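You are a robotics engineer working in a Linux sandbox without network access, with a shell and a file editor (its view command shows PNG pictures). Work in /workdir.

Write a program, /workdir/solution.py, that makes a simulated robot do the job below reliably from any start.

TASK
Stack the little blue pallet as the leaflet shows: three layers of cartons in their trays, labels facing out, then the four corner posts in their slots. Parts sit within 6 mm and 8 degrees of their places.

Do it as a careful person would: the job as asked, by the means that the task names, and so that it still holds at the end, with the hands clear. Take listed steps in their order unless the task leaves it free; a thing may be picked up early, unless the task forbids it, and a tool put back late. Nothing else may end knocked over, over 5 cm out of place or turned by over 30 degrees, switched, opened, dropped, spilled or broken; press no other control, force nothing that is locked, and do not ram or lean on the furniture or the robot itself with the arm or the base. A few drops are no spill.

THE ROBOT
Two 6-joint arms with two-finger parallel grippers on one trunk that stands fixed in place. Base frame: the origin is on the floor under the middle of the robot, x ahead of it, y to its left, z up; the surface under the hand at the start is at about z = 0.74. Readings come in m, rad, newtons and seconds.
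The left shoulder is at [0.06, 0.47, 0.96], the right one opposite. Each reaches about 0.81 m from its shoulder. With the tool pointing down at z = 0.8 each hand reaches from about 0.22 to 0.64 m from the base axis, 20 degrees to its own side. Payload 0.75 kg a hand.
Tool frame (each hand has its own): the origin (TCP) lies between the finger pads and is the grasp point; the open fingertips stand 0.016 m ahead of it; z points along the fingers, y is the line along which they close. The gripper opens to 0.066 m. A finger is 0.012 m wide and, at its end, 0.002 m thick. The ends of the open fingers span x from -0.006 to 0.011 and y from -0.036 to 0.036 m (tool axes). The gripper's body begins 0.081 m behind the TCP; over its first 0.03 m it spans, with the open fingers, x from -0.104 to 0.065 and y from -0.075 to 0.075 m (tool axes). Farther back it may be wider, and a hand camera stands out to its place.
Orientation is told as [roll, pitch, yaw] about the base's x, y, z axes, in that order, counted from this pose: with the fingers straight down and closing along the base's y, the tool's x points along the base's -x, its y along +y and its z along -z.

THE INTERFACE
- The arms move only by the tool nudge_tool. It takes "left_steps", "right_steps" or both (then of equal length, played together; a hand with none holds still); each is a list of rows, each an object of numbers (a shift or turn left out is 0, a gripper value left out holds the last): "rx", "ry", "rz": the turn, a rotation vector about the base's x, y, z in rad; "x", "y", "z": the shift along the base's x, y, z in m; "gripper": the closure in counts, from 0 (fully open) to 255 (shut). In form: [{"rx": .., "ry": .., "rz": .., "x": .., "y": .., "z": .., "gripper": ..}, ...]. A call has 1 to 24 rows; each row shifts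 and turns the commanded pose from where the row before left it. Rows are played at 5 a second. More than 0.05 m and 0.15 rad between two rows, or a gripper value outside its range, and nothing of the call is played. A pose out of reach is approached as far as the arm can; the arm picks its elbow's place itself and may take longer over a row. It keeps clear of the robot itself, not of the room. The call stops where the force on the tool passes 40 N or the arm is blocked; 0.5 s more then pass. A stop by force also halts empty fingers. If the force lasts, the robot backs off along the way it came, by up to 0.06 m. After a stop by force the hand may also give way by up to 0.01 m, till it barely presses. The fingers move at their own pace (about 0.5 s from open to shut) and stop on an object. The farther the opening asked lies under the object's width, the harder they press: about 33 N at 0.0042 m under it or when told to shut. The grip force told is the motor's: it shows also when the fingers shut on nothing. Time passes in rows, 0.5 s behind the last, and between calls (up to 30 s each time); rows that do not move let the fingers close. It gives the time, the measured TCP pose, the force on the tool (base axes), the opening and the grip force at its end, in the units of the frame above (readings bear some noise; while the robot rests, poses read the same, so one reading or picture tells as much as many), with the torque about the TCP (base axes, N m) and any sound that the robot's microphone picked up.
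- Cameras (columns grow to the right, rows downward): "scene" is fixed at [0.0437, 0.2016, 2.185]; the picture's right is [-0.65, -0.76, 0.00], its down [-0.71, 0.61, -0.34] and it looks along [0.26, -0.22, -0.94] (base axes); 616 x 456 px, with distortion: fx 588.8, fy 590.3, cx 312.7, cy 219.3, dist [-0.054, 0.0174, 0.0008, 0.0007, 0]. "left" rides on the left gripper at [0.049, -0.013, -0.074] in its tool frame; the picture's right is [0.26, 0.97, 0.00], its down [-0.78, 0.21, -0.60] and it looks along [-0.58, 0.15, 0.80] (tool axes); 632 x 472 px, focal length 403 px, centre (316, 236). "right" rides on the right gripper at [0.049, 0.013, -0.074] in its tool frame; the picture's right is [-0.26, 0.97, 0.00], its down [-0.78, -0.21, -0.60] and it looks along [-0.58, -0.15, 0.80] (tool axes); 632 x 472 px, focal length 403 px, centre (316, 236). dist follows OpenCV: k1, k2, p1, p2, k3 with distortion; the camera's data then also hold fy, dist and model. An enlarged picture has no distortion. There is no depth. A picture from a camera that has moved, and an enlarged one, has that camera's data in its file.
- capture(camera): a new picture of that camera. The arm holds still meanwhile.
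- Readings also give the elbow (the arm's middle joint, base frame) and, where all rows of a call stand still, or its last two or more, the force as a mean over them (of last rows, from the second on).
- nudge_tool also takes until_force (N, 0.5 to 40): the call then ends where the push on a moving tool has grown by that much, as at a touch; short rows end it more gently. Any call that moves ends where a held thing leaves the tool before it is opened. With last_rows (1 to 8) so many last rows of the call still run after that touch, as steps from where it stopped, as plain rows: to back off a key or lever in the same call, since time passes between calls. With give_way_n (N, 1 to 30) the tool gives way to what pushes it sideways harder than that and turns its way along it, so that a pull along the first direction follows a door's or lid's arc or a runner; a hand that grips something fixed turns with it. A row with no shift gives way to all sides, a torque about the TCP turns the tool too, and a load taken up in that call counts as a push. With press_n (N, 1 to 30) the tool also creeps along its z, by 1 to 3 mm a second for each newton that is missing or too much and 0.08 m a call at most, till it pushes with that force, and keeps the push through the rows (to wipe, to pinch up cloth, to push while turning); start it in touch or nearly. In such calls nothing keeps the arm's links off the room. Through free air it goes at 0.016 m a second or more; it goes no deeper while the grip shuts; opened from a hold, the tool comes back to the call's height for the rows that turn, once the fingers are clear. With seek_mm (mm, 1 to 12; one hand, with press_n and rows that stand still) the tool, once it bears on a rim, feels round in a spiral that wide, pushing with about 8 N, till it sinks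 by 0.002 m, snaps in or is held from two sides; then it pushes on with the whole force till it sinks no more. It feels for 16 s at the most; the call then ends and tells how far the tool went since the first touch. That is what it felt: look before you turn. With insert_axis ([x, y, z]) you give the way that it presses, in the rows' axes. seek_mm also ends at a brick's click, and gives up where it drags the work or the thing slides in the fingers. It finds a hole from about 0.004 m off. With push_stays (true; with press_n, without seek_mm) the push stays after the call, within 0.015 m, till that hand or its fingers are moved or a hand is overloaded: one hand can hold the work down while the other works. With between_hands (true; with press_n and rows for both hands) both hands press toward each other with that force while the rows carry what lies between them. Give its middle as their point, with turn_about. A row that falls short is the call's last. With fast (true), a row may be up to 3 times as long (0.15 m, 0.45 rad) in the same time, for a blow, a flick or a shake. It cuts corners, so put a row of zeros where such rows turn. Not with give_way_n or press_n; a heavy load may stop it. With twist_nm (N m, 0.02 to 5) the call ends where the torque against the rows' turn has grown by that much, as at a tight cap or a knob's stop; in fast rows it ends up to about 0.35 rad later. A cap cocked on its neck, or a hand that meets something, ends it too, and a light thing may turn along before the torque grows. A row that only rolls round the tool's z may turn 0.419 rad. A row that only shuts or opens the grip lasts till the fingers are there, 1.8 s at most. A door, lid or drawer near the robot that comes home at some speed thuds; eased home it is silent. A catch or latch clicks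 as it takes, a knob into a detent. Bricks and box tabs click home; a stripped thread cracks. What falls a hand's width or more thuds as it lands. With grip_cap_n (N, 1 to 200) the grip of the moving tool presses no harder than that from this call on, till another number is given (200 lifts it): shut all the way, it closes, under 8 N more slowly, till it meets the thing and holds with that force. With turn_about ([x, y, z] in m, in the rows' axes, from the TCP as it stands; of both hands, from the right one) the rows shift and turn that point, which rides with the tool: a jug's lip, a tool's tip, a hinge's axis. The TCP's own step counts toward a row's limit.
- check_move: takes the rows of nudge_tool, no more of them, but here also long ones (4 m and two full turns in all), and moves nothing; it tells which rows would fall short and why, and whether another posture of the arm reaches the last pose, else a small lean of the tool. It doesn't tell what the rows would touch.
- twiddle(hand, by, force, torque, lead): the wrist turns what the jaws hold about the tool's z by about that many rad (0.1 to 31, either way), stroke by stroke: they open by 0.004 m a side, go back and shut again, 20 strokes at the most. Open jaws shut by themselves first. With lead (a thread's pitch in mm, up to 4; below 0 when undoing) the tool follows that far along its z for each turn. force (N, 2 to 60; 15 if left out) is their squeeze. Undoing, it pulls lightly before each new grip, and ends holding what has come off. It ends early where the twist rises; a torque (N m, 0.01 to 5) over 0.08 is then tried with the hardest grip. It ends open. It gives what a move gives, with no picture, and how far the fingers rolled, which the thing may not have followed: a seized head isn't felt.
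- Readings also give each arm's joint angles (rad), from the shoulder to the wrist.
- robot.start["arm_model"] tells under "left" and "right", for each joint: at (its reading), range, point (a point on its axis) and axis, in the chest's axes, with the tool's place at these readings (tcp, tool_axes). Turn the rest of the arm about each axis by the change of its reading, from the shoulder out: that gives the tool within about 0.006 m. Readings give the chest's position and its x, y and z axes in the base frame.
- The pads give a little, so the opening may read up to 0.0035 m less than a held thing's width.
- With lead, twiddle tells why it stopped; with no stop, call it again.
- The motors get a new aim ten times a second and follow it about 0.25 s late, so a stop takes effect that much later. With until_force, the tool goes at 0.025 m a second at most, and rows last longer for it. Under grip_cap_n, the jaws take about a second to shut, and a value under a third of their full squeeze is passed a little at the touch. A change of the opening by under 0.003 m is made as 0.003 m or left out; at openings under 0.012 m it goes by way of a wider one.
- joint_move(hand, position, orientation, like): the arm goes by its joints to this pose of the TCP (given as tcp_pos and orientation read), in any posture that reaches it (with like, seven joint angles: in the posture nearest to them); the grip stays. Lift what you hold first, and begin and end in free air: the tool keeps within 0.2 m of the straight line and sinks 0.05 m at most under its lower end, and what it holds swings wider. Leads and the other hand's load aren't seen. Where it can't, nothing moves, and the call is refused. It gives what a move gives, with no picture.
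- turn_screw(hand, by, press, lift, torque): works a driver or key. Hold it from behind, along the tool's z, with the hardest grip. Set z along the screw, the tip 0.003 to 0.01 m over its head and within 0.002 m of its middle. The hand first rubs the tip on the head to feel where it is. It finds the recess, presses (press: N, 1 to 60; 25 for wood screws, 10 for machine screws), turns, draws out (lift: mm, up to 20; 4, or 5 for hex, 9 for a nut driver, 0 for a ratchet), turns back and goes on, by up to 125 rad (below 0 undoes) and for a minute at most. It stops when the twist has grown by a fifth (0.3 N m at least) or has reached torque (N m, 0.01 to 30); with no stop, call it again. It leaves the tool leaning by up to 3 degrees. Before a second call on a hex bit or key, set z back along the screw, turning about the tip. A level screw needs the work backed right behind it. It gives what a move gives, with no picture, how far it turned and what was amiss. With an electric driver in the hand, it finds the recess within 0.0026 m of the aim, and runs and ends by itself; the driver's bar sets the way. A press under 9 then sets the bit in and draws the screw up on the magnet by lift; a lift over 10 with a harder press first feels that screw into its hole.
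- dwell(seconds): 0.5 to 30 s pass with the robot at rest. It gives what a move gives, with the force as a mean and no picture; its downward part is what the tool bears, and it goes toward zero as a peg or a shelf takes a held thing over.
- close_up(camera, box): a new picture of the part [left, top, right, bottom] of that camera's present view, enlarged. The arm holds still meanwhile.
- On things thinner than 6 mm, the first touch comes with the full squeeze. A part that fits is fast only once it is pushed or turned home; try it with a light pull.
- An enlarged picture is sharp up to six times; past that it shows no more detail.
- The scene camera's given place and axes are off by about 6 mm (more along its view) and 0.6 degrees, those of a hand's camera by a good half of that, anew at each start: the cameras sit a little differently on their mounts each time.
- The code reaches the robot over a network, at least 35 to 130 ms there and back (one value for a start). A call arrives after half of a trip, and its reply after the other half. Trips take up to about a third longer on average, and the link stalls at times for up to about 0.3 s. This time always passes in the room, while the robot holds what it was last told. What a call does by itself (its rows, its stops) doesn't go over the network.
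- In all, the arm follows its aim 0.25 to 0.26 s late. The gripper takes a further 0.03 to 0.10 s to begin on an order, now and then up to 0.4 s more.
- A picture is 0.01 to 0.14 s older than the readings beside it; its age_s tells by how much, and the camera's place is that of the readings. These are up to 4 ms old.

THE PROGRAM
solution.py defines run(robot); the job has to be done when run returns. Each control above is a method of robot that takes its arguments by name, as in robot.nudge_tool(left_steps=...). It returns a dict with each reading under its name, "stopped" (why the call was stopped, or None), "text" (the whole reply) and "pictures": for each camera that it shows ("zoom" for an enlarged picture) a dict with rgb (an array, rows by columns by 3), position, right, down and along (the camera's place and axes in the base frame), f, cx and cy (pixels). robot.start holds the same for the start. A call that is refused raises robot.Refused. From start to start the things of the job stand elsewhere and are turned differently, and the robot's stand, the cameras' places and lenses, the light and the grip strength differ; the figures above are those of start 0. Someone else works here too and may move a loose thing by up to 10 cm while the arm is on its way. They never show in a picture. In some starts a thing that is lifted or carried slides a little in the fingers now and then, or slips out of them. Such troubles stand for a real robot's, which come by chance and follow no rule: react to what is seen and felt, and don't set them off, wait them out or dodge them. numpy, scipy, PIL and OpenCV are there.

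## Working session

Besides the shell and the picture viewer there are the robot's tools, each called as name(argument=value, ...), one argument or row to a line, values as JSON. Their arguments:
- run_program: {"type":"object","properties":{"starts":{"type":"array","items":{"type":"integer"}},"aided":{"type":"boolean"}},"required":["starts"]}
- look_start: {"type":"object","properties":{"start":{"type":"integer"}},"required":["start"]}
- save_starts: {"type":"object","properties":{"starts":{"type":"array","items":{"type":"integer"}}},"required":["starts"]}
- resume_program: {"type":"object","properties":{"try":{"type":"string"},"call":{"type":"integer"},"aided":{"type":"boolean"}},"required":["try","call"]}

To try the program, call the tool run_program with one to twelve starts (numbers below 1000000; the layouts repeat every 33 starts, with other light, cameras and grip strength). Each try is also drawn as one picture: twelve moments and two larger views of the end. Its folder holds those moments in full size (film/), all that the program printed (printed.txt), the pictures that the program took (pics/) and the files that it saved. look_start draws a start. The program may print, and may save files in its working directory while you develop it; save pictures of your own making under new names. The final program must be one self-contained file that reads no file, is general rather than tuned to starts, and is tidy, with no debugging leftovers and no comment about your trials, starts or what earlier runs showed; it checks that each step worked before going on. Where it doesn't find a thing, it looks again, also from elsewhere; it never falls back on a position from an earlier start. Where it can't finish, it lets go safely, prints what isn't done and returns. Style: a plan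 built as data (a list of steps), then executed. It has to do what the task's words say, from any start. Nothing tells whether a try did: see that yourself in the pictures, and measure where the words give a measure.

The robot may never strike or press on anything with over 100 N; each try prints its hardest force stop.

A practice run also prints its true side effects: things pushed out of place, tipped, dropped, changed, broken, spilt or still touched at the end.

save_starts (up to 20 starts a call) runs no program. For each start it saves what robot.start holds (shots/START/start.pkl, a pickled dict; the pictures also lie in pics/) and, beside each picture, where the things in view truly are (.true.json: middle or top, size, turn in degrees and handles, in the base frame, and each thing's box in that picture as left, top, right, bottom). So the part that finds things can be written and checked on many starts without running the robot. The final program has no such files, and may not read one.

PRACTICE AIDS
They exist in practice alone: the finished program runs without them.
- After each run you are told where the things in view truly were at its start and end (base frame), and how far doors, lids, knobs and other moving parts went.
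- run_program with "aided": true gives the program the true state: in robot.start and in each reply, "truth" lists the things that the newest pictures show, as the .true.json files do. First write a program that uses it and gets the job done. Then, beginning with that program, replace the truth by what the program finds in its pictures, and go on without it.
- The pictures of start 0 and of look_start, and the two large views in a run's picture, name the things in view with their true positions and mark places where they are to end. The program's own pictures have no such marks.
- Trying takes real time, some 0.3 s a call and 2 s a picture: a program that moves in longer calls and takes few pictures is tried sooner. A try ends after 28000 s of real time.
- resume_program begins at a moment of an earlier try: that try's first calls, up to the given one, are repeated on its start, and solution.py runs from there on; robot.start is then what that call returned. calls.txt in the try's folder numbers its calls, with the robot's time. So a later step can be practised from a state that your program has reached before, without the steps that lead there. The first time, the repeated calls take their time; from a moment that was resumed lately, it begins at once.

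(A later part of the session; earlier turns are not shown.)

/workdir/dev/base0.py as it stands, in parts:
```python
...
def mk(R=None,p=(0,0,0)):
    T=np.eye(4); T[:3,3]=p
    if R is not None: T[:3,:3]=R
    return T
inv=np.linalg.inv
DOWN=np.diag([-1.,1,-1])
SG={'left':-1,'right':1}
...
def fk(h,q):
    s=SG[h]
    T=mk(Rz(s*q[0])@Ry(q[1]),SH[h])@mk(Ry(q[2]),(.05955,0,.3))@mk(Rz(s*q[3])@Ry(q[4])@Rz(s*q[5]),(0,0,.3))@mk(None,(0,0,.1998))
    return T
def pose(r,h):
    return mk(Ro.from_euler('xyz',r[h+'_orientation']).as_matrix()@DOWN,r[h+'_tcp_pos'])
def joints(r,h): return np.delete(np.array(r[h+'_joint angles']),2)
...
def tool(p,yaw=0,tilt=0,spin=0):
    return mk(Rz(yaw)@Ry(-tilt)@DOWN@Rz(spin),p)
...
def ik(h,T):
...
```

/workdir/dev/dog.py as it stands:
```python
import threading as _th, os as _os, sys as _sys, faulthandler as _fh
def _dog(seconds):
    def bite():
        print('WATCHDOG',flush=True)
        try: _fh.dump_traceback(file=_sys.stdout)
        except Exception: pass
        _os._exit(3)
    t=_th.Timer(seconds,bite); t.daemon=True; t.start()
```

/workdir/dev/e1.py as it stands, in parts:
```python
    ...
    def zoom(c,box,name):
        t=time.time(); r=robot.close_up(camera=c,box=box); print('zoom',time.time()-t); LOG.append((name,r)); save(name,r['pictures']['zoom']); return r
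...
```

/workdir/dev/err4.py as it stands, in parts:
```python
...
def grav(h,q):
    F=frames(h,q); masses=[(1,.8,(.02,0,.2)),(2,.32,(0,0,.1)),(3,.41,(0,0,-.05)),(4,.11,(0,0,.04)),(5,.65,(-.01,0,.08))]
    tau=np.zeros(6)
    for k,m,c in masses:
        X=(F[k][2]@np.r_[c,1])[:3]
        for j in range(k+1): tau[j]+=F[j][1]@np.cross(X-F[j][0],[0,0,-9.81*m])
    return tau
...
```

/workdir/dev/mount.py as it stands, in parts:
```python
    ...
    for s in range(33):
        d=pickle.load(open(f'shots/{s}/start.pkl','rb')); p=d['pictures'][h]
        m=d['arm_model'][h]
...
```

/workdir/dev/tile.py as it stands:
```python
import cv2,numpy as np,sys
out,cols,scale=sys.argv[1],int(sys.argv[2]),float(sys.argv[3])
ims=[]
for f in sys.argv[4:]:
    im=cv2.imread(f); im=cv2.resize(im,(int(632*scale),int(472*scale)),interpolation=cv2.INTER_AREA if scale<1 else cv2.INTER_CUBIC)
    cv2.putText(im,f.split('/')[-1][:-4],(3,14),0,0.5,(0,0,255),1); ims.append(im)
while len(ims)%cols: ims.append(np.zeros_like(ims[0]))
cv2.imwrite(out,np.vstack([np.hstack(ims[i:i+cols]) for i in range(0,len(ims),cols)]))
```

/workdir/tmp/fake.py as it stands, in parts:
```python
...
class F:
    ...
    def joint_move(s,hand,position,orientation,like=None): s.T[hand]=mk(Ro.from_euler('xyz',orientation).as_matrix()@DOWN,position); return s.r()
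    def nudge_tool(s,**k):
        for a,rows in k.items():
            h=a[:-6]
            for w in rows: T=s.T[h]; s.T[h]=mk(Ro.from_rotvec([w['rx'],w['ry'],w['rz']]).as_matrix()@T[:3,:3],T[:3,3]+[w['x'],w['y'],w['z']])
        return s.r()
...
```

```bash
cd /workdir; cat > dev/fr2.py <<'E'
src=open('dev/err4.py').read().split("for run in")[0]; exec(src)
np.set_printoptions(precision=2,suppress=True,linewidth=220,formatter={'float':lambda x:'%5.2f'%x})
for st in (7,12):
 L=pickle.load(open(f'runs/010_start{st}/log.pkl','rb'))
 for h in SG:
  O=[o for o in L if o['h']==h]
  print(h,'j-ik rms',np.degrees([o['j']-o['q1'] for o in O]).std(0))
  E=[inv(fk(h,o['j']))@o['T'] for o in O]
  print('  pos',np.array([e[:3,3] for e in E]).std(0)*1000,'rot',np.degrees([Ro.from_matrix(e[:3,:3]).as_rotvec() for e in E]).std(0))
  E=[inv(o['T2'])@o['T'] for o in O if o['k'] in(0,4)]
  print('  dwell pos',np.array([e[:3,3] for e in E]).std(0)*1000,'rot',np.degrees([Ro.from_matrix(e[:3,:3]).as_rotvec() for e in E]).std(0))
  tau=np.array([grav(h,o['j']) for o in O]); s=np.array([np.sign(o['g']-o['q0']) for o in O]); lag=np.degrees([o['peak']-o['j'] for o in O]); mv=np.degrees([o['q1']-o['q0'] for o in O])*s; k=np.array([o['k'] for o in O])
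  for j in range(6):
        ok=(mv[:,j]>.2); A=np.c_[0*s[:,j]+1,tau[:,j],s[:,j],s[:,j]*abs(tau[:,j])][ok][:,[0,1,2,3] if j==1 else [0,2]]; x=np.linalg.solve(A.T@A+.01*np.eye(len(A.T)),A.T@lag[ok,j]); e=lag[ok,j]-A@x
        print('  j',j,ok.sum(),x,'rms %.2f mad %.2f'%(e.std(),1.48*np.median(abs(e))))
O=[o for o in L if o['h']=='right']
for o in O[:25]:
    print(o['k'],'%2d'%o['m'],'mv',np.degrees(o['q1']-o['q0']),'lag',np.degrees(o['peak']-o['j']))
print(np.sort(np.unique([o['j'][5] for o in O]))[:30]*1000)
E
python dev/fr2.py
```

```text
left j-ik rms [ 0.04  0.05  0.07  0.06  0.07  0.07]
  pos [ 0.26  0.28  0.29] rot [ 0.06  0.06  0.06]
  dwell pos [ 0.22  0.18  0.15] rot [ 0.06  0.05  0.07]
  j 0 47 [-0.06  0.12] rms 0.15 mad 0.17
  j 1 48 [-0.04 -0.11  0.32  0.07] rms 0.20 mad 0.17
  j 2 50 [-0.77  0.51] rms 0.44 mad 0.25
  j 3 49 [ 0.02  0.13] rms 0.20 mad 0.23
  j 4 54 [-0.07  0.09] rms 0.24 mad 0.16
  j 5 49 [ 0.01  0.15] rms 0.15 mad 0.14
right j-ik rms [ 0.04  0.05  0.07  0.07  0.06  0.07]
  pos [ 0.25  0.26  0.27] rot [ 0.06  0.06  0.05]
  dwell pos [ 0.24  0.22  0.19] rot [ 0.05  0.03  0.07]
  j 0 49 [-0.04  0.12] rms 0.15 mad 0.15
  j 1 45 [-0.27 -0.11  0.61 -0.00] rms 0.18 mad 0.18
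  j 2 52 [-0.37  0.34] rms 0.54 mad 0.22
  j 3 54 [ 0.06  0.11] rms 0.15 mad 0.18
  j 4 47 [-0.10  0.06] rms 0.32 mad 0.23
  j 5 52 [-0.00  0.17] rms 0.18 mad 0.20
left j-ik rms [ 0.04  0.06  0.09  0.07  0.08  0.06]
  pos [ 0.23  0.27  0.35] rot [ 0.06  0.06  0.07]
  dwell pos [ 0.17  0.10  0.15] rot [ 0.04  0.04  0.05]
  j 0 48 [ 0.03  0.10] rms 0.16 mad 0.14
  j 1 43 [-0.10 -0.17  0.39  0.05] rms 0.13 mad 0.11
  j 2 51 [-0.34  0.38] rms 0.24 mad 0.23
  j 3 51 [-0.04  0.11] rms 0.14 mad 0.10
  j 4 54 [-0.13  0.15] rms 0.21 mad 0.20
  j 5 51 [ 0.11  0.12] rms 0.21 mad 0.18
right j-ik rms [ 0.04  0.04  0.06  0.06  0.06  0.06]
  pos [ 0.23  0.26  0.28] rot [ 0.05  0.05  0.06]
  dwell pos [ 0.17  0.18  0.13] rot [ 0.04  0.06  0.04]
  j 0 54 [ 0.01  0.15] rms 0.13 mad 0.12
  j 1 50 [-0.35 -0.08  0.29  0.06] rms 0.12 mad 0.14
  j 2 53 [-0.46  0.44] rms 0.21 mad 0.17
  j 3 55 [ 0.04  0.18] rms 0.16 mad 0.16
  j 4 51 [-0.08  0.16] rms 0.19 mad 0.20
  j 5 57 [ 0.04  0.11] rms 0.18 mad 0.14
0  7 mv [15.34 14.51 10.85 30.99 -37.26  6.21] lag [-0.06 -0.30  0.00  0.32 -0.14  0.04]
1  2 mv [-1.97 -1.53 -1.74 -2.66  2.41 -2.39] lag [-0.22 -1.28 -0.96 -0.14 -0.08 -0.16]
2  1 mv [ 0.17  0.23 -0.10 -0.31  0.49 -0.59] lag [ 0.07 -0.05 -0.96 -0.11 -0.11 -0.14]
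3  1 mv [ 0.52  0.48  0.61 -0.85 -0.30  0.79] lag [ 0.02 -0.02  0.13  0.16 -0.24 -0.20]
4  1 mv [-0.44 -0.78  0.19 -0.41 -0.51  0.23] lag [-0.20 -1.22  0.13  0.16 -0.34  0.10]
0  7 mv [16.94 10.36 -19.46 -5.98 12.86 65.65] lag [ 0.13 -0.26 -0.85 -0.16 -0.03  0.23]
1  2 mv [-2.14 -1.27  2.59  1.88 -2.27 -2.47] lag [-0.30 -1.28 -0.09  0.32  0.13 -0.31]
2  1 mv [ 0.43  0.09  0.50 -0.53  0.69 -0.36] lag [ 0.20 -0.08  0.02 -0.03 -0.19 -0.52]
3  1 mv [-0.11 -0.31  0.10  0.16  0.28  0.69] lag [-0.36 -1.41  0.21  0.48 -0.15 -0.04]
4  1 mv [ 0.29  0.31 -0.27 -0.47 -0.44 -0.52] lag [ 0.10 -0.18 -0.95 -0.07  0.18 -0.25]
0 12 mv [-46.41  1.77 -6.62 -19.45 11.12 -110.88] lag [-0.02 -0.14 -0.96 -0.07 -0.01 -0.02]
1  1 mv [ 2.87 -1.66  2.41  1.78 -2.26  2.18] lag [-0.04 -1.24 -0.18  0.53 -0.18 -0.03]
2  1 mv [ 0.12 -0.23 -0.33  0.42  0.03 -0.25] lag [ 0.13 -1.18 -1.14  0.30  0.03 -0.13]
3  1 mv [ 0.33  0.55  0.28  0.39 -0.06  0.34] lag [ 0.19 -0.16 -0.10  0.15 -0.27 -0.09]
4  1 mv [ 0.48 -0.23 -0.53  0.28 -0.57 -0.62] lag [ 0.14 -1.45 -0.73  0.22 -0.41 -0.04]
0 10 mv [16.99 -6.24 13.37 -11.42 -7.79 84.09] lag [ 0.31 -1.16 -0.04 -0.43 -0.13  0.47]
1  2 mv [-2.26  2.59 -1.54  2.46  2.35 -2.42] lag [-0.23  0.02 -1.12  0.11  0.27  0.03]
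2  1 mv [ 0.11 -0.16 -0.51  0.37  0.75  0.43] lag [ 0.37 -1.20 -0.97  0.10  0.05  0.21]
3  1 mv [-0.42  0.44  0.20  0.20 -0.13 -0.44] lag [-0.05 -0.17  0.08 -0.02 -0.21  0.04]
4  1 mv [-0.35 -0.26 -0.55  0.12 -0.66 -0.40] lag [-0.08 -1.16 -1.17  0.14 -0.12 -0.13]
0 12 mv [46.34 11.96 -11.49 -9.66 -26.55 -19.34] lag [-0.03 -0.49 -0.35 -0.29 -0.57  0.12]
1  1 mv [-2.25 -0.84  2.67  1.95  2.23  2.06] lag [-0.07 -1.52  0.02  0.11  0.18  0.08]
2  1 mv [-0.14  0.09 -0.28  0.55 -0.05  0.54] lag [-0.14 -0.32 -0.60  0.01 -0.68  0.19]
3  1 mv [ 0.23 -0.35  0.75  0.53 -0.00  0.22] lag [ 0.29 -1.45 -0.20 -0.06  0.30  0.22]
4  1 mv [ 0.57 -0.67  0.35 -0.34  0.40  0.22] lag [ 0.24 -1.33 -0.23 -0.34  0.30  0.18]
[-1510.00 -1506.00 -1485.00 -1480.00 -1477.00 -1468.00 -1463.00 -1461.00 -1459.00 -1454.00 -1419.00 -1410.00 -1405.00 -1398.00 -1236.00 -1208.00 -1206.00 -1199.00 -1197.00 -681.00 -651.00 -644.00 -642.00 -641.00 73.00
 86.00 120.00 124.00 126.00 133.00]
```

```bash
cd /workdir; cat > dev/e6.py <<'E'
def run(robot):
    _dog(500); LOG=[]; h='right'
    T=tool([.43,-.12,.95],.7,.1); c=ik(h,T)
    r=robot.joint_move(hand=h,position=list(T[:3,3]),orientation=list(Ro.from_matrix(T[:3,:3]@DOWN).as_euler('xyz')),like=list(np.insert(c,2,0)))
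    def go(tag,rows):
        nonlocal T
        r=robot.nudge_tool(right_steps=rows)
        for w in rows: T=mk(Ro.from_rotvec([w.get(k,0) for k in('rx','ry','rz')]).as_matrix()@T[:3,:3],T[:3,3]+[w.get(k,0) for k in 'xyz'])
        LOG.append((tag,T.copy(),pose(r,h),joints(r,h),r['clock'],r['right_force']))
    for i in range(5): go('zero',[dict(x=0)])
    for ax in 'xyz':
        for s in (1,-1):
            for i in range(14): go(ax,[{ax:s*(.0007 if ax!='z' else .0015)}])
    for i in range(4): go('zero5',[dict(x=0)]*5)
    for i in range(8): go('slow',[dict(x=.002*(-1)**i,y=-.002*(-1)**i)]*6)
    for i in range(8): go('fast',[dict(x=.012*(-1)**i,y=-.012*(-1)**i)])
    for i in range(8): go('loop',[dict(z=.03),dict(z=.03),dict(z=-.03),dict(z=-.03)])
    for i in range(8): go('rz',[dict(rz=.003)])
    pickle.dump(LOG,open('log.pkl','wb'))
E
cat dev/dog.py dev/base0.py dev/e6.py > solution.py
```

```text
(no output)
```

run_program(
  starts=[7],
)

```text
start 7: the program ran to its end; ended at 111 s after 126 calls; force stops 0; side effects: none; picture: runs/011_start7/film.png
truly, at the start (base frame, m): model pallet middle [0.51, -0.022, 0.755], turned -99.0 degrees; layer tray middle [0.571, 0.208, 0.747], turned -88.0 degrees; small carton middle [0.502, -0.46, 0.76], turned 92.0 degrees; small carton middle [0.342, 0.004, 0.76], turned -53.0 degrees; small carton middle [0.466, 0.41, 0.76], turned -80.0 degrees; small carton middle [0.37, 0.398, 0.76], turned 98.0 degrees; layer tray middle [0.595, -0.209, 0.747], turned -86.0 degrees; small carton middle [0.46, -0.315, 0.76], turned 49.0 degrees; small carton middle [0.386, -0.527, 0.76], turned -151.0 degrees; small carton middle [0.352, -0.384, 0.76], turned 135.0 degrees; small carton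 middle [0.356, -0.249, 0.76], turned -74.0 degrees; layer tray middle [0.65, 0.408, 0.747], turned 23.0 degrees; small carton middle [0.43, 0.246, 0.76], turned -101.0 degrees; small carton middle [0.337, 0.218, 0.76], turned 43.0 degrees; small carton middle [0.42, 0.137, 0.76], turned -90.0 degrees; small carton middle [0.304, 0.112, 0.76], turned -3.0 degrees
truly, at the end (base frame, m): model pallet middle [0.51, -0.022, 0.755], turned -99.0 degrees; layer tray middle [0.571, 0.208, 0.747], turned -88.0 degrees; small carton middle [0.502, -0.46, 0.76], turned 92.0 degrees; small carton middle [0.342, 0.004, 0.76], turned -53.0 degrees; small carton middle [0.466, 0.41, 0.76], turned -80.0 degrees; small carton middle [0.37, 0.398, 0.76], turned 98.0 degrees; layer tray middle [0.595, -0.209, 0.747], turned -86.0 degrees; small carton middle [0.46, -0.315, 0.76], turned 49.0 degrees; small carton middle [0.386, -0.527, 0.76], turned -151.0 degrees; small carton middle [0.352, -0.384, 0.76], turned 135.0 degrees; small carton middle [0.356, -0.249, 0.76], turned -74.0 degrees; layer tray middle [0.65, 0.408, 0.747], turned 23.0 degrees; small carton middle [0.43, 0.246, 0.76], turned -101.0 degrees; small carton middle [0.337, 0.218, 0.76], turned 43.0 degrees; small carton middle [0.42, 0.137, 0.76], turned -90.0 degrees; small carton middle [0.304, 0.112, 0.76], turned -3.0 degrees
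```

```bash
cd /workdir; cat > dev/fr3.py <<'E'
exec(open('dev/base0.py').read())
import glob
np.set_printoptions(precision=2,suppress=True,linewidth=220,formatter={'float':lambda x:'%5.2f'%x})
L=pickle.load(open(sorted(glob.glob('runs/*/log.pkl'))[-1],'rb')); h='right'
T0=L[0][1]
for tag,C,T,j,t,f in L:
    print(tag.ljust(5),(C[:3,3]-T0[:3,3])*1000,(T[:3,3]-T0[:3,3])*1000,'lag',np.degrees(ik(h,C)-(j+ik(h,T))/2))
E
python dev/fr3.py
```

```text
zero  [ 0.00  0.00  0.00] [-2.40 -2.70 -6.00] lag [ 0.06 -0.33 -0.47 -0.06 -0.41 -0.22]
zero  [ 0.00  0.00  0.00] [-2.30 -2.60 -6.20] lag [ 0.06 -0.43 -0.43 -0.07 -0.38 -0.13]
zero  [ 0.00  0.00  0.00] [-2.30 -2.60 -6.20] lag [ 0.06 -0.43 -0.43 -0.07 -0.38 -0.13]
zero  [ 0.00  0.00  0.00] [-2.30 -2.40 -5.70] lag [ 0.05 -0.43 -0.37 -0.07 -0.44 -0.14]
zero  [ 0.00  0.00  0.00] [-2.30 -2.40 -5.70] lag [ 0.05 -0.43 -0.37 -0.07 -0.44 -0.14]
x     [ 0.70  0.00  0.00] [-2.10 -2.30 -7.70] lag [-0.00 -0.49 -0.61 -0.07 -0.26 -0.13]
x     [ 1.40  0.00  0.00] [-2.00 -2.20 -7.70] lag [-0.06 -0.40 -0.73 -0.06 -0.19 -0.19]
x     [ 2.10  0.00  0.00] [-1.90 -2.10 -7.70] lag [-0.11 -0.30 -0.89 -0.05 -0.13 -0.25]
x     [ 2.80  0.00  0.00] [-1.10 -1.30 -7.40] lag [-0.17 -0.38 -0.75 -0.05 -0.14 -0.25]
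x     [ 3.50  0.00  0.00] [-0.80 -1.20 -8.20] lag [-0.22 -0.42 -0.87 -0.05 -0.06 -0.18]
x     [ 4.20  0.00  0.00] [ 0.40 -0.90 -7.80] lag [-0.18 -0.48 -0.66 -0.04 -0.13 -0.20]
x     [ 4.90  0.00  0.00] [ 0.60 -0.90 -7.70] lag [-0.23 -0.38 -0.81 -0.04 -0.07 -0.25]
x     [ 5.60  0.00  0.00] [ 1.20 -0.50 -7.30] lag [-0.28 -0.40 -0.64 -0.03 -0.14 -0.27]
x     [ 6.30  0.00  0.00] [ 2.40 -0.40 -7.10] lag [-0.26 -0.53 -0.50 -0.03 -0.27 -0.23]
x     [ 7.00  0.00  0.00] [ 3.50 -0.40 -7.20] lag [-0.24 -0.56 -0.40  0.03 -0.28 -0.22]
x     [ 7.70  0.00  0.00] [ 3.60 -0.40 -7.10] lag [-0.29 -0.46 -0.57  0.04 -0.22 -0.27]
x     [ 8.40  0.00  0.00] [ 4.40  0.00 -8.50] lag [-0.33 -0.61 -0.58  0.04 -0.09 -0.32]
x     [ 9.10  0.00  0.00] [ 5.70 -1.10 -7.60] lag [-0.17 -0.50 -0.58  0.04 -0.22 -0.21]
x     [ 9.80  0.00  0.00] [ 5.80 -1.10 -7.60] lag [-0.23 -0.39 -0.70  0.05 -0.15 -0.27]
x     [ 9.10  0.00  0.00] [ 5.90 -1.00 -7.50] lag [-0.17 -0.52 -0.48  0.04 -0.24 -0.21]
x     [ 8.40  0.00  0.00] [ 5.90 -1.00 -7.50] lag [-0.12 -0.63 -0.29  0.03 -0.32 -0.15]
x     [ 7.70  0.00  0.00] [ 6.00 -1.00 -7.50] lag [-0.06 -0.75 -0.09  0.03 -0.40 -0.09]
x     [ 7.00  0.00  0.00] [ 6.00 -1.00 -7.60] lag [-0.00 -0.87  0.09  0.02 -0.46 -0.04]
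x     [ 6.30  0.00  0.00] [ 5.90 -1.10 -7.70] lag [ 0.05 -0.96  0.24  0.02 -0.52  0.02]
x     [ 5.60  0.00  0.00] [ 5.30 -1.70 -9.40] lag [ 0.11 -1.08  0.13  0.01 -0.46  0.08]
x     [ 4.90  0.00  0.00] [ 4.60 -1.80 -10.10] lag [ 0.15 -1.18  0.12 -0.00 -0.46  0.12]
x     [ 4.20  0.00  0.00] [ 4.10 -1.60 -10.80] lag [ 0.12 -1.28  0.13 -0.01 -0.43  0.14]
x     [ 3.50  0.00  0.00] [ 3.40 -1.80 -11.90] lag [ 0.16 -1.38  0.14 -0.01 -0.40  0.18]
x     [ 2.80  0.00  0.00] [ 2.60 -2.00 -12.60] lag [ 0.13 -1.45  0.07 -0.02 -0.40  0.16]
x     [ 2.10  0.00  0.00] [ 2.40 -1.90 -12.60] lag [ 0.18 -1.55  0.24 -0.02 -0.47  0.21]
x     [ 1.40  0.00  0.00] [ 1.10 -1.40 -13.20] lag [ 0.10 -1.69  0.33 -0.03 -0.57  0.11]
x     [ 0.70  0.00  0.00] [ 0.50 -1.50 -15.00] lag [ 0.11 -1.83  0.18 -0.04 -0.45  0.09]
x     [ 0.00  0.00  0.00] [-0.80 -1.90 -16.20] lag [ 0.14 -1.79 -0.01 -0.04 -0.32  0.11]
y     [ 0.00  0.70  0.00] [-0.80 -1.90 -16.10] lag [ 0.19 -1.69 -0.18 -0.05 -0.26  0.17]
y     [ 0.00  1.40  0.00] [-1.70 -0.50 -16.10] lag [ 0.04 -1.62 -0.29 -0.05 -0.22  0.08]
y     [ 0.00  2.10  0.00] [-1.70 -0.50 -16.00] lag [ 0.10 -1.51 -0.46 -0.06 -0.16  0.14]
y     [ 0.00  2.80  0.00] [-1.70 -0.40 -15.80] lag [ 0.16 -1.41 -0.61 -0.06 -0.11  0.20]
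y     [ 0.00  3.50  0.00] [-1.50 -0.10 -14.80] lag [ 0.15 -1.28 -0.67 -0.06 -0.12  0.19]
y     [ 0.00  4.20  0.00] [-1.40  0.30 -14.30] lag [ 0.20 -1.20 -0.69 -0.07 -0.12  0.24]
y     [ 0.00  4.90  0.00] [-2.50  1.60 -14.20] lag [ 0.07 -1.07 -0.86 -0.06 -0.00  0.11]
y     [ 0.00  5.60  0.00] [-2.30  1.90 -13.80] lag [ 0.13 -0.97 -0.98 -0.07  0.05  0.16]
y     [ 0.00  6.30  0.00] [-2.00  2.20 -12.70] lag [ 0.18 -0.85 -0.94 -0.07  0.03  0.22]
y     [ 0.00  7.00  0.00] [-1.80  2.40 -12.20] lag [ 0.24 -0.76 -0.98 -0.08  0.04  0.28]
y     [ 0.00  7.70  0.00] [-1.90  4.00 -10.50] lag [ 0.17 -0.67 -0.82 -0.07 -0.09  0.21]
y     [ 0.00  8.40  0.00] [-2.20  4.30 -10.20] lag [ 0.15 -0.56 -0.92 -0.02 -0.04  0.18]
y     [ 0.00  9.10  0.00] [-1.80  5.10 -8.70] lag [ 0.21 -0.47 -0.79 -0.08 -0.15  0.26]
y     [ 0.00  9.80  0.00] [-1.60  7.00 -7.70] lag [ 0.16 -0.53 -0.58 -0.07 -0.15  0.19]
y     [ 0.00  9.10  0.00] [-1.60  7.10 -7.70] lag [ 0.10 -0.65 -0.36 -0.06 -0.23  0.12]
y     [ 0.00  8.40  0.00] [-1.50  7.10 -7.70] lag [ 0.05 -0.76 -0.17 -0.06 -0.31  0.07]
y     [ 0.00  7.70  0.00] [-1.50  7.10 -7.80] lag [-0.01 -0.87  0.00 -0.05 -0.37  0.01]
y     [ 0.00  7.00  0.00] [-1.60  7.10 -7.90] lag [-0.07 -0.97  0.13 -0.05 -0.43 -0.05]
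y     [ 0.00  6.30  0.00] [-1.60  7.00 -8.00] lag [-0.13 -1.07  0.29 -0.04 -0.48 -0.11]
y     [ 0.00  5.60  0.00] [-1.60  6.10 -9.40] lag [-0.17 -1.22  0.30  0.01 -0.52 -0.16]
y     [ 0.00  4.90  0.00] [-1.60  5.50 -10.20] lag [-0.17 -1.34  0.33  0.01 -0.58 -0.19]
y     [ 0.00  4.20  0.00] [-1.70  4.50 -11.50] lag [-0.19 -1.43  0.21  0.02 -0.48 -0.19]
y     [ 0.00  3.50  0.00] [-2.00  3.50 -12.80] lag [-0.16 -1.48  0.06  0.02 -0.31 -0.16]
y     [ 0.00  2.80  0.00] [-2.10  2.60 -14.20] lag [-0.13 -1.58 -0.05  0.01 -0.24 -0.15]
y     [ 0.00  2.10  0.00] [-2.10  2.60 -14.20] lag [-0.19 -1.63  0.06  0.02 -0.31 -0.21]
y     [ 0.00  1.40  0.00] [-2.30  1.50 -15.30] lag [-0.15 -1.72  0.03  0.02 -0.35 -0.17]
y     [ 0.00  0.70  0.00] [-1.30  0.40 -15.30] lag [-0.09 -1.82  0.19  0.02 -0.39 -0.12]
y     [ 0.00  0.00  0.00] [-1.40  0.40 -15.20] lag [-0.16 -1.91  0.30  0.02 -0.46 -0.18]
z     [ 0.00  0.00  1.50] [-1.60 -0.20 -16.00] lag [-0.11 -1.96 -0.04  0.08 -0.19 -0.15]
z     [ 0.00  0.00  3.00] [-1.90 -0.50 -16.00] lag [-0.10 -2.01 -0.25  0.08 -0.02 -0.14]
z     [ 0.00  0.00  4.50] [-2.40 -1.20 -15.80] lag [-0.09 -2.01 -0.36  0.07 -0.11 -0.13]
z     [ 0.00  0.00  6.00] [-2.60 -1.50 -15.50] lag [-0.07 -2.06 -0.54  0.03 -0.02 -0.10]
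z     [ 0.00  0.00  7.50] [-2.70 -1.50 -13.50] lag [-0.08 -2.05 -0.50  0.03 -0.12 -0.11]
z     [ 0.00  0.00  9.00] [-2.50 -1.50 -12.20] lag [-0.07 -2.09 -0.49  0.03 -0.09 -0.10]
z     [ 0.00  0.00 10.50] [-2.30 -1.50 -10.90] lag [-0.07 -2.17 -0.38  0.06 -0.19 -0.11]
z     [ 0.00  0.00 12.00] [-2.50 -1.40 -9.90] lag [-0.07 -2.08 -0.62  0.03  0.09 -0.11]
z     [ 0.00  0.00 13.50] [-2.80 -1.90 -8.30] lag [-0.06 -2.07 -0.67  0.03 -0.13 -0.10]
z     [ 0.00  0.00 15.00] [-2.70 -1.80 -6.40] lag [-0.06 -2.06 -0.58  0.03 -0.14 -0.10]
z     [ 0.00  0.00 16.50] [-3.00 -2.10 -6.10] lag [-0.06 -2.07 -0.80  0.03 -0.00 -0.10]
z     [ 0.00  0.00 18.00] [-2.60 -1.70 -4.60] lag [-0.06 -2.09 -0.71  0.03 -0.02 -0.10]
z     [ 0.00  0.00 19.50] [-2.80 -1.90 -4.10] lag [-0.06 -2.08 -0.96  0.03  0.17 -0.10]
z     [ 0.00  0.00 21.00] [-2.90 -2.00 -1.20] lag [-0.06 -1.99 -0.82  0.03 -0.00 -0.10]
z     [ 0.00  0.00 19.50] [-2.60 -1.70  0.00] lag [-0.06 -1.97 -0.38  0.03 -0.39 -0.04]
z     [ 0.00  0.00 18.00] [-1.80 -1.00  0.30] lag [-0.07 -1.84 -0.19  0.04 -0.31 -0.05]
z     [ 0.00  0.00 16.50] [-1.30 -0.60  0.50] lag [-0.07 -1.78  0.02  0.05 -0.37 -0.05]
z     [ 0.00  0.00 15.00] [-0.80 -0.30  0.40] lag [-0.07 -1.76  0.21  0.08 -0.47 -0.06]
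z     [ 0.00  0.00 13.50] [-1.30 -0.80 -2.00] lag [-0.07 -1.69 -0.09  0.08 -0.27 -0.06]
z     [ 0.00  0.00 12.00] [-1.50 -0.70 -2.70] lag [-0.08 -1.62 -0.04  0.08 -0.39 -0.07]
z     [ 0.00  0.00 10.50] [-1.30 -1.00 -3.60] lag [-0.06 -1.59  0.02  0.08 -0.45 -0.05]
z     [ 0.00  0.00  9.00] [-0.90 -0.60 -3.90] lag [-0.03 -1.54  0.15 -0.00 -0.50  0.01]
z     [ 0.00  0.00  7.50] [-0.90 -0.70 -5.50] lag [-0.04 -1.48  0.03  0.03 -0.28 -0.01]
z     [ 0.00  0.00  6.00] [-0.90 -0.70 -5.90] lag [-0.04 -1.42  0.12  0.03 -0.40 -0.01]
z     [ 0.00  0.00  4.50] [-1.20 -0.60 -7.40] lag [-0.06 -1.38  0.00  0.03 -0.32 -0.03]
z     [ 0.00  0.00  3.00] [-1.30 -0.90 -8.80] lag [-0.05 -1.27 -0.01  0.03 -0.36 -0.02]
z     [ 0.00  0.00  1.50] [-1.00 -0.60 -8.90] lag [-0.05 -1.23  0.19  0.04 -0.43 -0.02]
z     [ 0.00  0.00  0.00] [-0.80 -0.40 -8.90] lag [-0.05 -1.16  0.37  0.04 -0.56 -0.02]
zero5 [ 0.00  0.00  0.00] [-0.90 -0.50 -9.10] lag [-0.05 -1.15  0.28  0.04 -0.54 -0.02]
zero5 [ 0.00  0.00  0.00] [-0.90 -0.60 -9.20] lag [-0.05 -1.15  0.26  0.04 -0.52 -0.01]
zero5 [ 0.00  0.00  0.00] [-0.80 -0.50 -9.30] lag [-0.05 -1.16  0.22  0.04 -0.53 -0.02]
zero5 [ 0.00  0.00  0.00] [-0.90 -0.60 -9.40] lag [-0.05 -1.15  0.19  0.04 -0.48 -0.01]
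slow  [12.00 -12.00  0.00] [10.50 -13.20 -10.00] lag [-0.12 -1.05 -0.19  0.17 -0.32 -0.13]
slow  [ 0.00  0.00  0.00] [-0.40 -1.70 -10.30] lag [ 0.14 -1.17  0.04 -0.03 -0.40  0.20]
slow  [12.00 -12.00  0.00] [ 9.90 -12.80 -10.30] lag [-0.16 -1.08 -0.17  0.17 -0.37 -0.17]
slow  [ 0.00  0.00  0.00] [-1.00 -1.40 -10.40] lag [ 0.04 -1.14 -0.00 -0.02 -0.38  0.07]
slow  [12.00 -12.00  0.00] [ 9.50 -12.60 -10.30] lag [-0.18 -1.00 -0.20  0.17 -0.30 -0.25]
slow  [ 0.00  0.00  0.00] [-1.20 -1.40 -10.60] lag [ 0.03 -1.13 -0.10 -0.02 -0.35  0.07]
slow  [12.00 -12.00  0.00] [ 9.40 -12.60 -10.60] lag [-0.19 -1.00 -0.26  0.17 -0.27 -0.26]
slow  [ 0.00  0.00  0.00] [-0.70 -2.00 -10.50] lag [ 0.14 -1.13 -0.10 -0.03 -0.36  0.14]
fast  [12.00 -12.00  0.00] [10.90 -14.30 -10.50] lag [ 0.07 -1.00 -0.25  0.14 -0.28 -0.19]
fast  [ 0.00 -0.00  0.00] [-1.90 -0.90 -10.70] lag [-0.07 -1.12 -0.13 -0.03 -0.33  0.19]
fast  [12.00 -12.00  0.00] [10.40 -13.90 -10.50] lag [-0.03 -0.99 -0.27  0.14 -0.27 -0.23]
fast  [ 0.00 -0.00  0.00] [-2.50  0.00 -10.40] lag [-0.17 -1.13 -0.09 -0.08 -0.31  0.08]
fast  [12.00 -12.00  0.00] [10.30 -13.90 -10.60] lag [-0.03 -0.98 -0.35  0.15 -0.26 -0.29]
fast  [ 0.00 -0.00  0.00] [-2.10 -1.00 -10.60] lag [-0.07 -1.09 -0.22 -0.03 -0.27  0.16]
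fast  [12.00 -12.00  0.00] [ 9.70 -14.30 -11.20] lag [-0.04 -0.96 -0.50  0.14 -0.19 -0.30]
fast  [ 0.00 -0.00  0.00] [-2.60 -1.10 -11.40] lag [-0.09 -1.05 -0.34 -0.03 -0.26  0.12]
loop  [ 0.00 -0.00  0.00] [-1.50  0.00 -5.00] lag [-0.13 -0.72  0.27 -0.07 -0.62  0.11]
loop  [ 0.00 -0.00  0.00] [-1.60 -0.30 -5.90] lag [-0.07 -0.70  0.05 -0.07 -0.38  0.12]
loop  [ 0.00 -0.00  0.00] [-0.90  0.40 -4.40] lag [-0.07 -0.70  0.35 -0.06 -0.49  0.12]
loop  [ 0.00 -0.00  0.00] [-1.90 -0.60 -5.80] lag [-0.06 -0.72  0.09 -0.07 -0.58  0.10]
loop  [ 0.00 -0.00  0.00] [-1.00 -2.20 -6.70] lag [ 0.15 -0.67 -0.17 -0.08 -0.40  0.14]
loop  [ 0.00 -0.00  0.00] [ 0.90 -0.50 -1.90] lag [ 0.15 -0.71  0.80 -0.06 -0.88  0.14]
loop  [ 0.00 -0.00  0.00] [-0.40 -0.50 -3.10] lag [ 0.04 -0.69  0.49 -0.06 -0.78  0.09]
loop  [ 0.00 -0.00  0.00] [-1.20  0.40 -3.10] lag [-0.14 -0.69  0.56 -0.06 -0.84 -0.10]
rz    [ 0.00 -0.00  0.00] [-2.10 -0.30 -5.30] lag [-0.15 -0.65  0.08 -0.04 -0.49 -0.29]
rz    [ 0.00 -0.00  0.00] [-2.00 -0.40 -6.80] lag [-0.17 -0.68 -0.16  0.08 -0.23 -0.26]
rz    [ 0.00 -0.00  0.00] [-2.00 -0.50 -7.30] lag [-0.17 -0.69 -0.26  0.10 -0.18 -0.44]
rz    [ 0.00 -0.00  0.00] [-2.10 -0.30 -7.30] lag [-0.19 -0.70 -0.24  0.12 -0.19 -0.64]
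rz    [ 0.00 -0.00  0.00] [-2.10 -0.40 -7.40] lag [-0.21 -0.69 -0.26  0.19 -0.12 -0.47]
rz    [ 0.00 -0.00  0.00] [-1.90 -0.40 -7.50] lag [-0.21 -0.71 -0.24  0.20 -0.13 -0.65]
rz    [ 0.00 -0.00  0.00] [-1.60 -0.60 -8.20] lag [-0.18 -0.73 -0.36  0.24  0.02 -0.59]
rz    [ 0.00 -0.00  0.00] [-1.70 -0.60 -8.30] lag [-0.22 -0.73 -0.37  0.32  0.02 -0.81]
```

```bash
cd /workdir
cat > tmp/a.py <<'E'
exec(open('dev/base0.py').read())
np.set_printoptions(precision=2,suppress=True,linewidth=220,formatter={'float':lambda x:'%5.2f'%x})
tr,L=pickle.load(open('runs/006_start7/log.pkl','rb'))
print(type(L[0]),[ (type(x), list(x)[:30] if isinstance(x,dict) else '') for x in L[0]] if not isinstance(L[0],dict) else list(L[0]))
L5=pickle.load(open('runs/005_start1/log.pkl','rb')); print(type(L5))
E
python tmp/a.py; ls runs/005_start1/pics | head -60 | tr '\n' ' '; cat runs/005_start1/pics/*zoom.json | head -c 900; python -c "
import cv2,glob
for f in sorted(glob.glob('/workdir/runs/00[458]*/pics/*zoom.png'))[:24]: print(f,cv2.imread(f).shape)"
```

```text
<class 'tuple'> [(<class 'str'>, ''), (<class 'dict'>, ['stopped', 'text', 'taken', 'truth', 'pictures', 'cmd'])]
<class 'list'>
000_left.json 000_left.png 000_right.json 000_right.png 000_scene.json 000_scene.png 003_scene.json 003_scene.png 004_zoom.json 004_zoom.png 005_zoom.json 005_zoom.png 007_right.json 007_right.png 009_right.json 009_right.png 013_right.json 013_right.png 018_right.json 018_right.png 022_left.json 022_left.png 024_left.json 024_left.png 028_left.json 028_left.png 029_right.json 029_right.png {"position": [0.2213, -0.1246, 1.9292], "right": [0.0516, -0.9987, 0.0], "down": [-0.9752, -0.0504, -0.2153], "along": [0.215, 0.0111, -0.9765], "f": 2594.0, "cx": -450.5, "cy": 319.1, "age_s": 0.037}{"position": [0.2213,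 -0.1246, 1.9292], "right": [0.0516, -0.9987, 0.0], "down": [-0.9752, -0.0504, -0.2153], "along": [0.215, 0.0111, -0.9765], "f": 2635.5, "cx": 390.2, "cy": 325.5, "age_s": 0.027}/workdir/runs/004_start1/pics/001_zoom.png (456, 616, 3)
/workdir/runs/004_start1/pics/002_zoom.png (456, 616, 3)
/workdir/runs/004_start1/pics/003_zoom.png (456, 616, 3)
/workdir/runs/004_start1/pics/004_zoom.png (456, 616, 3)
/workdir/runs/004_start1/pics/005_zoom.png (456, 616, 3)
/workdir/runs/004_start1/pics/006_zoom.png (456, 616, 3)
/workdir/runs/004_start1/pics/007_zoom.png (456, 616, 3)
/workdir/runs/004_start1/pics/008_zoom.png (456, 616, 3)
/workdir/runs/004_start1/pics/009_zoom.png (456, 616, 3)
/workdir/runs/005_start1/pics/004_zoom.png (456, 616, 3)
/workdir/runs/005_start1/pics/005_zoom.png (456, 616, 3)
/workdir/runs/008_start7/pics/008_zoom.png (472, 632, 3)
/workdir/runs/008_start7/pics/016_zoom.png (472, 632, 3)
/workdir/runs/008_start7/pics/025_zoom.png (472, 632, 3)
/workdir/runs/008_start7/pics/033_zoom.png (472, 632, 3)
```

```bash
cd /workdir; cat > tmp/a.py <<'E'
exec(open('dev/base0.py').read())
np.set_printoptions(precision=2,suppress=True,linewidth=220,formatter={'float':lambda x:'%5.2f'%x})
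tr,L=pickle.load(open('runs/006_start7/log.pkl','rb'))
print([ (n,list(d)[:8]) for n,d in L[:4]])
print(L[0][1]['text'][:600])
L5=pickle.load(open('runs/005_start1/log.pkl','rb')); print([(x[0] if isinstance(x,tuple) else type(x)) for x in L5])
E
python tmp/a.py; cat dev/e4.py 2>/dev/null | head -40; ls dev; python dev/tile.py tmp/t1.png 3 0.8 runs/005_start1/pics/00[45]_zoom.png runs/005_start1/pics/0{07,09,13,22}_*.png
```

```text
[('s', ['stopped', 'text', 'taken', 'truth', 'pictures', 'cmd']), ('left0', ['stopped', 'text', 'taken', 'truth', 'pictures', 'cmd']), ('left1', ['stopped', 'text', 'taken', 'truth', 'pictures', 'cmd']), ('left2', ['stopped', 'text', 'taken', 'truth', 'pictures', 'cmd'])]
taken
['s', 'rack', 'pal', 'r1', 'r2', 'r3', 'r4', 'g1', 'g2', 'g3', 'g4']
LOG=[]
def run(robot):
    cmd={h:ik(h,pose(robot.start,h)) for h in SG}
    last={}
    def goq(h,q,step=.045,**kw):
        rows,_=jrows(h,cmd[h],q,step)
        for i in range(0,len(rows),24):
            r=robot.nudge_tool(**{h+'_steps':rows[i:i+24]},**kw)
            if r['stopped']: print('STOP',r['stopped'])
        cmd[h]=q; last.update(r)
        print(h,r[h+'_tcp_pos'],(pose(r,h)[:3,3]-fk(h,q)[:3,3])*1000,r[h+'_force'],[(t['centre'],t['yaw']) for t in r.get('truth',[]) if 'pallet' in t['name']])
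        return r
    def go(h,T,**kw): return goq(h,ik(h,T),**kw)
    def cap(c,name,box=None):
        rr=robot.dwell(seconds=.5)
        r=robot.capture(camera=c) if box is None else robot.close_up(camera=c,box=box)
        r['read']=rr; LOG.append((name,r)); return r
    go('left',tool([.33,.16,1.0],-np.pi/2,.95))
    for k,yaw in enumerate((0,np.pi/2)):
        go('right',tool([.35,-.03,1.0],yaw))
        for g in (0,255):
            robot.nudge_tool(right_steps=[{'gripper':g}])
            cap('left',f'g{k}{g}'); cap('left',f'z{k}{g}',[190,150,450,345]); cap('right',f'r{k}{g}')
    for g in (0,40,80,120,160,200,230,245,255):
        r=robot.nudge_tool(right_steps=[{'gripper':g}]); print(g,r['right_finger_gap'],r['right_grip_force'],r['clock'])
    go('left',tool([.30,.45,1.1]))
    t=robot.dwell(seconds=.5)['clock']
    T=tool([.40,-.05,.86],0,.4)
    r=robot.joint_move(hand='right',position=list(T[:3,3]),orientation=list(Ro.from_matrix(T[:3,:3]@DOWN).as_euler('xyz')),like=list(np.insert(ik('right',T),2,0)))
    cmd['right']=ik('right',T); print(r['text'],r['clock']-t,np.degrees(cmd['right']-joints(r,'right')))
    go('right',tool([.40,-.05,.772],0,.4))
    for x in (.42,.44,.46,.48,.50): go('right',tool([x,-.05,.772],0,.4),step=.005); cap('scene','p%g'%x)
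    go('right',tool([.46,-.05,.86],0,.4))
    pickle.dump(LOG,open('log.pkl','wb'))
base0.py
camstats.py
dog.py
e1.py
e2.py
e3.py
e4.py
e5.py
e6.py
err1.py
err2.py
err3.py
err4.py
err5.py
fr.py
fr2.py
fr3.py
geo.py
geo2.py
kin0.py
look.py
montage.py
mount.py
reach.py
reach2.py
rect.py
rk.py
rk2.py
stats.py
tile.py
vis0.py
```

View /workdir/tmp/t1.png

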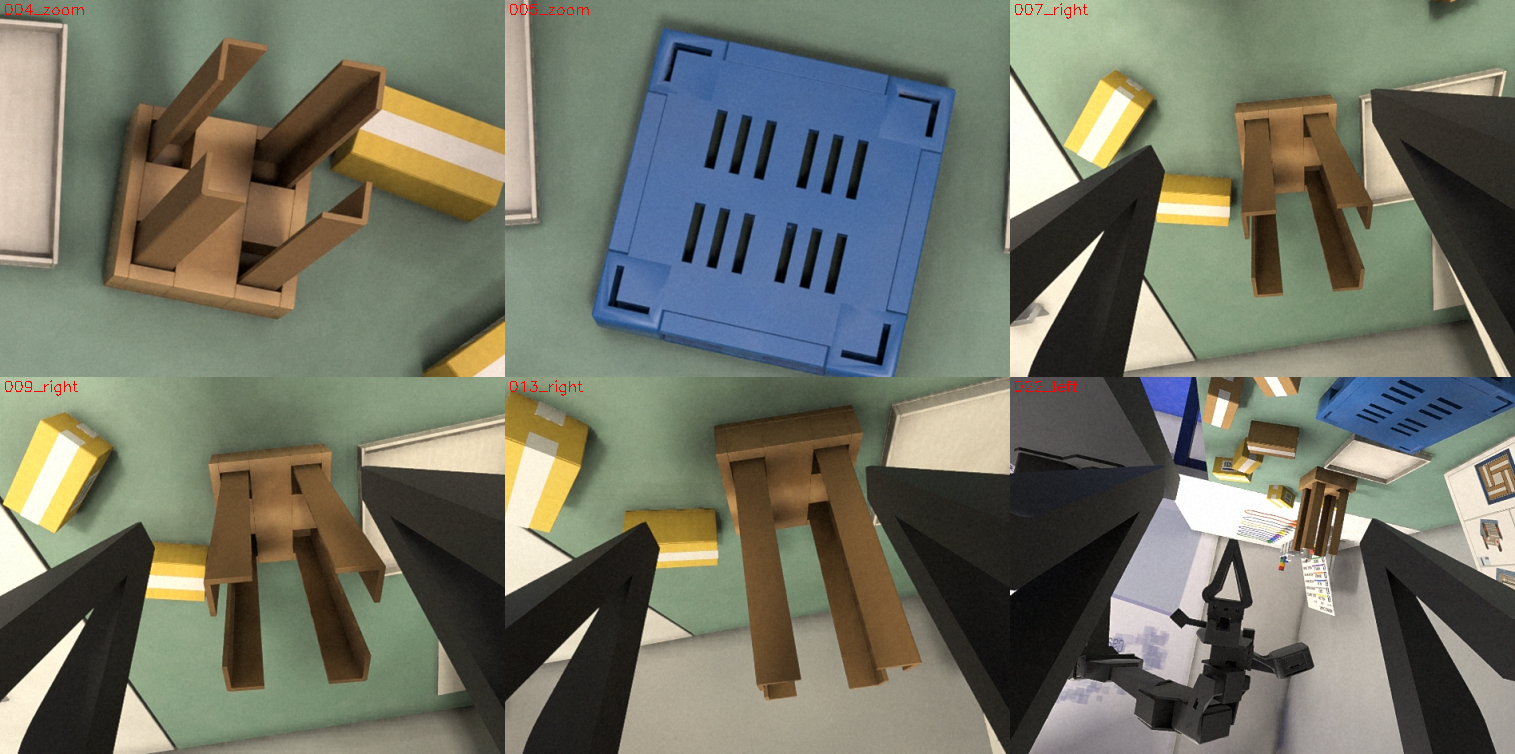

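```bash
cd /workdir; cat > tmp/a.py <<'E'
exec(open('dev/base0.py').read())
import json
def proj(p,j,X):
    R=np.array([p['right'],p['down'],p['along']]).T; d=(X-p['position'])@R; x=d[...,:2]/d[...,2:]
    if 'dist' in j:
        k1,k2,p1,p2,k3=j['dist']; r2=(x**2).sum(-1,keepdims=True); x=x*(1+k1*r2+k2*r2*r2)
    return x*p['f']+[p['cx'],p['cy']]
ims=[];H=np.zeros((400,400)); H2=np.zeros((400,400))
for s in range(33):
    st=pickle.load(open(f'shots/{s}/start.pkl','rb')); p=st['pictures']['scene']; j=json.load(open(f'shots/{s}/pics/000_scene.json'))
    if s==0: print(list(p),j)
    xs=np.arange(1.1,.15,-.004); ys=np.arange(.85,-.85,-.004); X=np.stack(np.meshgrid(xs,ys,[.74],indexing='ij'),-1)[:,:,0]
    uv=proj(p,j,X).astype(np.float32); im=cv2.remap(p['rgb'],uv[...,0],uv[...,1],cv2.INTER_LINEAR); 
    sub=im[(X[...,0]>.28)&(X[...,0]<.75)&(abs(X[...,1])<.55)].astype(float); sub=sub[sub.max(1)>60]
    ref=np.median(sub,0); L=np.log((sub+12)/(ref+12)); print(s,ref,end='; ')
    a=L[:,0]-L[:,1]; b=(L[:,0]+L[:,1])/2-L[:,2]; l=L.mean(1)
    np.add.at(H,(np.clip(200-b*150,0,399).astype(int),np.clip(200+a*150,0,399).astype(int)),1)
    np.add.at(H2,(np.clip(200-l*150,0,399).astype(int),np.clip(200+a*150,0,399).astype(int)),1)
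    im=im[:,:,::-1].copy()
    for x in(.25,.95): cv2.line(im,(0,int((1.1-x)/.004)),(20,int((1.1-x)/.004)),(0,0,255))
    cv2.putText(im,str(s),(3,14),0,.5,(0,0,255),1); ims.append(cv2.resize(im,None,fx=.75,fy=.75,interpolation=cv2.INTER_AREA))
ims+=[0*ims[0]]*2
cv2.imwrite('tmp/t1.png',np.vstack([np.hstack(ims[i:i+5]) for i in range(0,35,5)]))
o=np.hstack([cv2.applyColorMap(np.clip(np.log1p(h)*35,0,255).astype(np.uint8),cv2.COLORMAP_JET) for h in(H,H2)])
for k in range(-2,3): 
    for x0 in(200,600): cv2.line(o,(x0+75*k,0),(x0+75*k,400),(128,128,128))
    cv2.line(o,(0,200+75*k),(800,200+75*k),(128,128,128))
cv2.imwrite('tmp/t2.png',o)
E
python tmp/a.py
```

```text
['position', 'right', 'down', 'along', 'f', 'cx', 'cy', 'fy', 'dist', 'model', 'age_s', 'rgb'] {'position': [0.0437, 0.2016, 2.185], 'right': [-0.6505, -0.7595, 0.0], 'down': [-0.713, 0.6106, -0.3448], 'along': [0.2619, -0.2243, -0.9387], 'f': 588.8, 'cx': 312.7, 'cy': 219.3, 'fy': 590.3, 'dist': [-0.054, 0.0174, 0.0008, 0.0007, 0], 'model': 'radial', 'age_s': 0.087}
0 [108. 121. 107.]; 1 [119. 133. 118.]; 2 [104. 125. 109.]; 3 [117. 131. 115.]; 4 [102. 117. 102.]; 5 [109. 136. 125.]; 6 [118. 134. 123.]; 7 [107. 124. 108.]; 8 [114. 131. 126.]; 9 [140. 157. 143.]; 10 [118. 132. 117.]; 11 [ 95. 121. 115.]; 12 [ 94. 120. 117.]; 13 [107. 128. 117.]; 14 [112. 131. 115.]; 15 [114. 124. 108.]; 16 [114. 135. 126.]; 17 [ 90. 108.  93.]; 18 [118. 140. 120.]; 19 [116. 135. 121.]; 20 [ 96. 117. 103.]; 21 [ 98. 116. 108.]; 22 [109. 130. 115.]; 23 [101. 113.  99.]; 24 [112. 131. 122.]; 25 [100. 117. 107.]; 26 [122. 140. 125.]; 27 [113. 129. 109.]; 28 [ 95. 110.  96.]; 29 [ 97. 114. 104.]; 30 [ 95. 112.  96.]; 31 [104. 122. 108.]; 32 [120. 143. 127.]; 
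```

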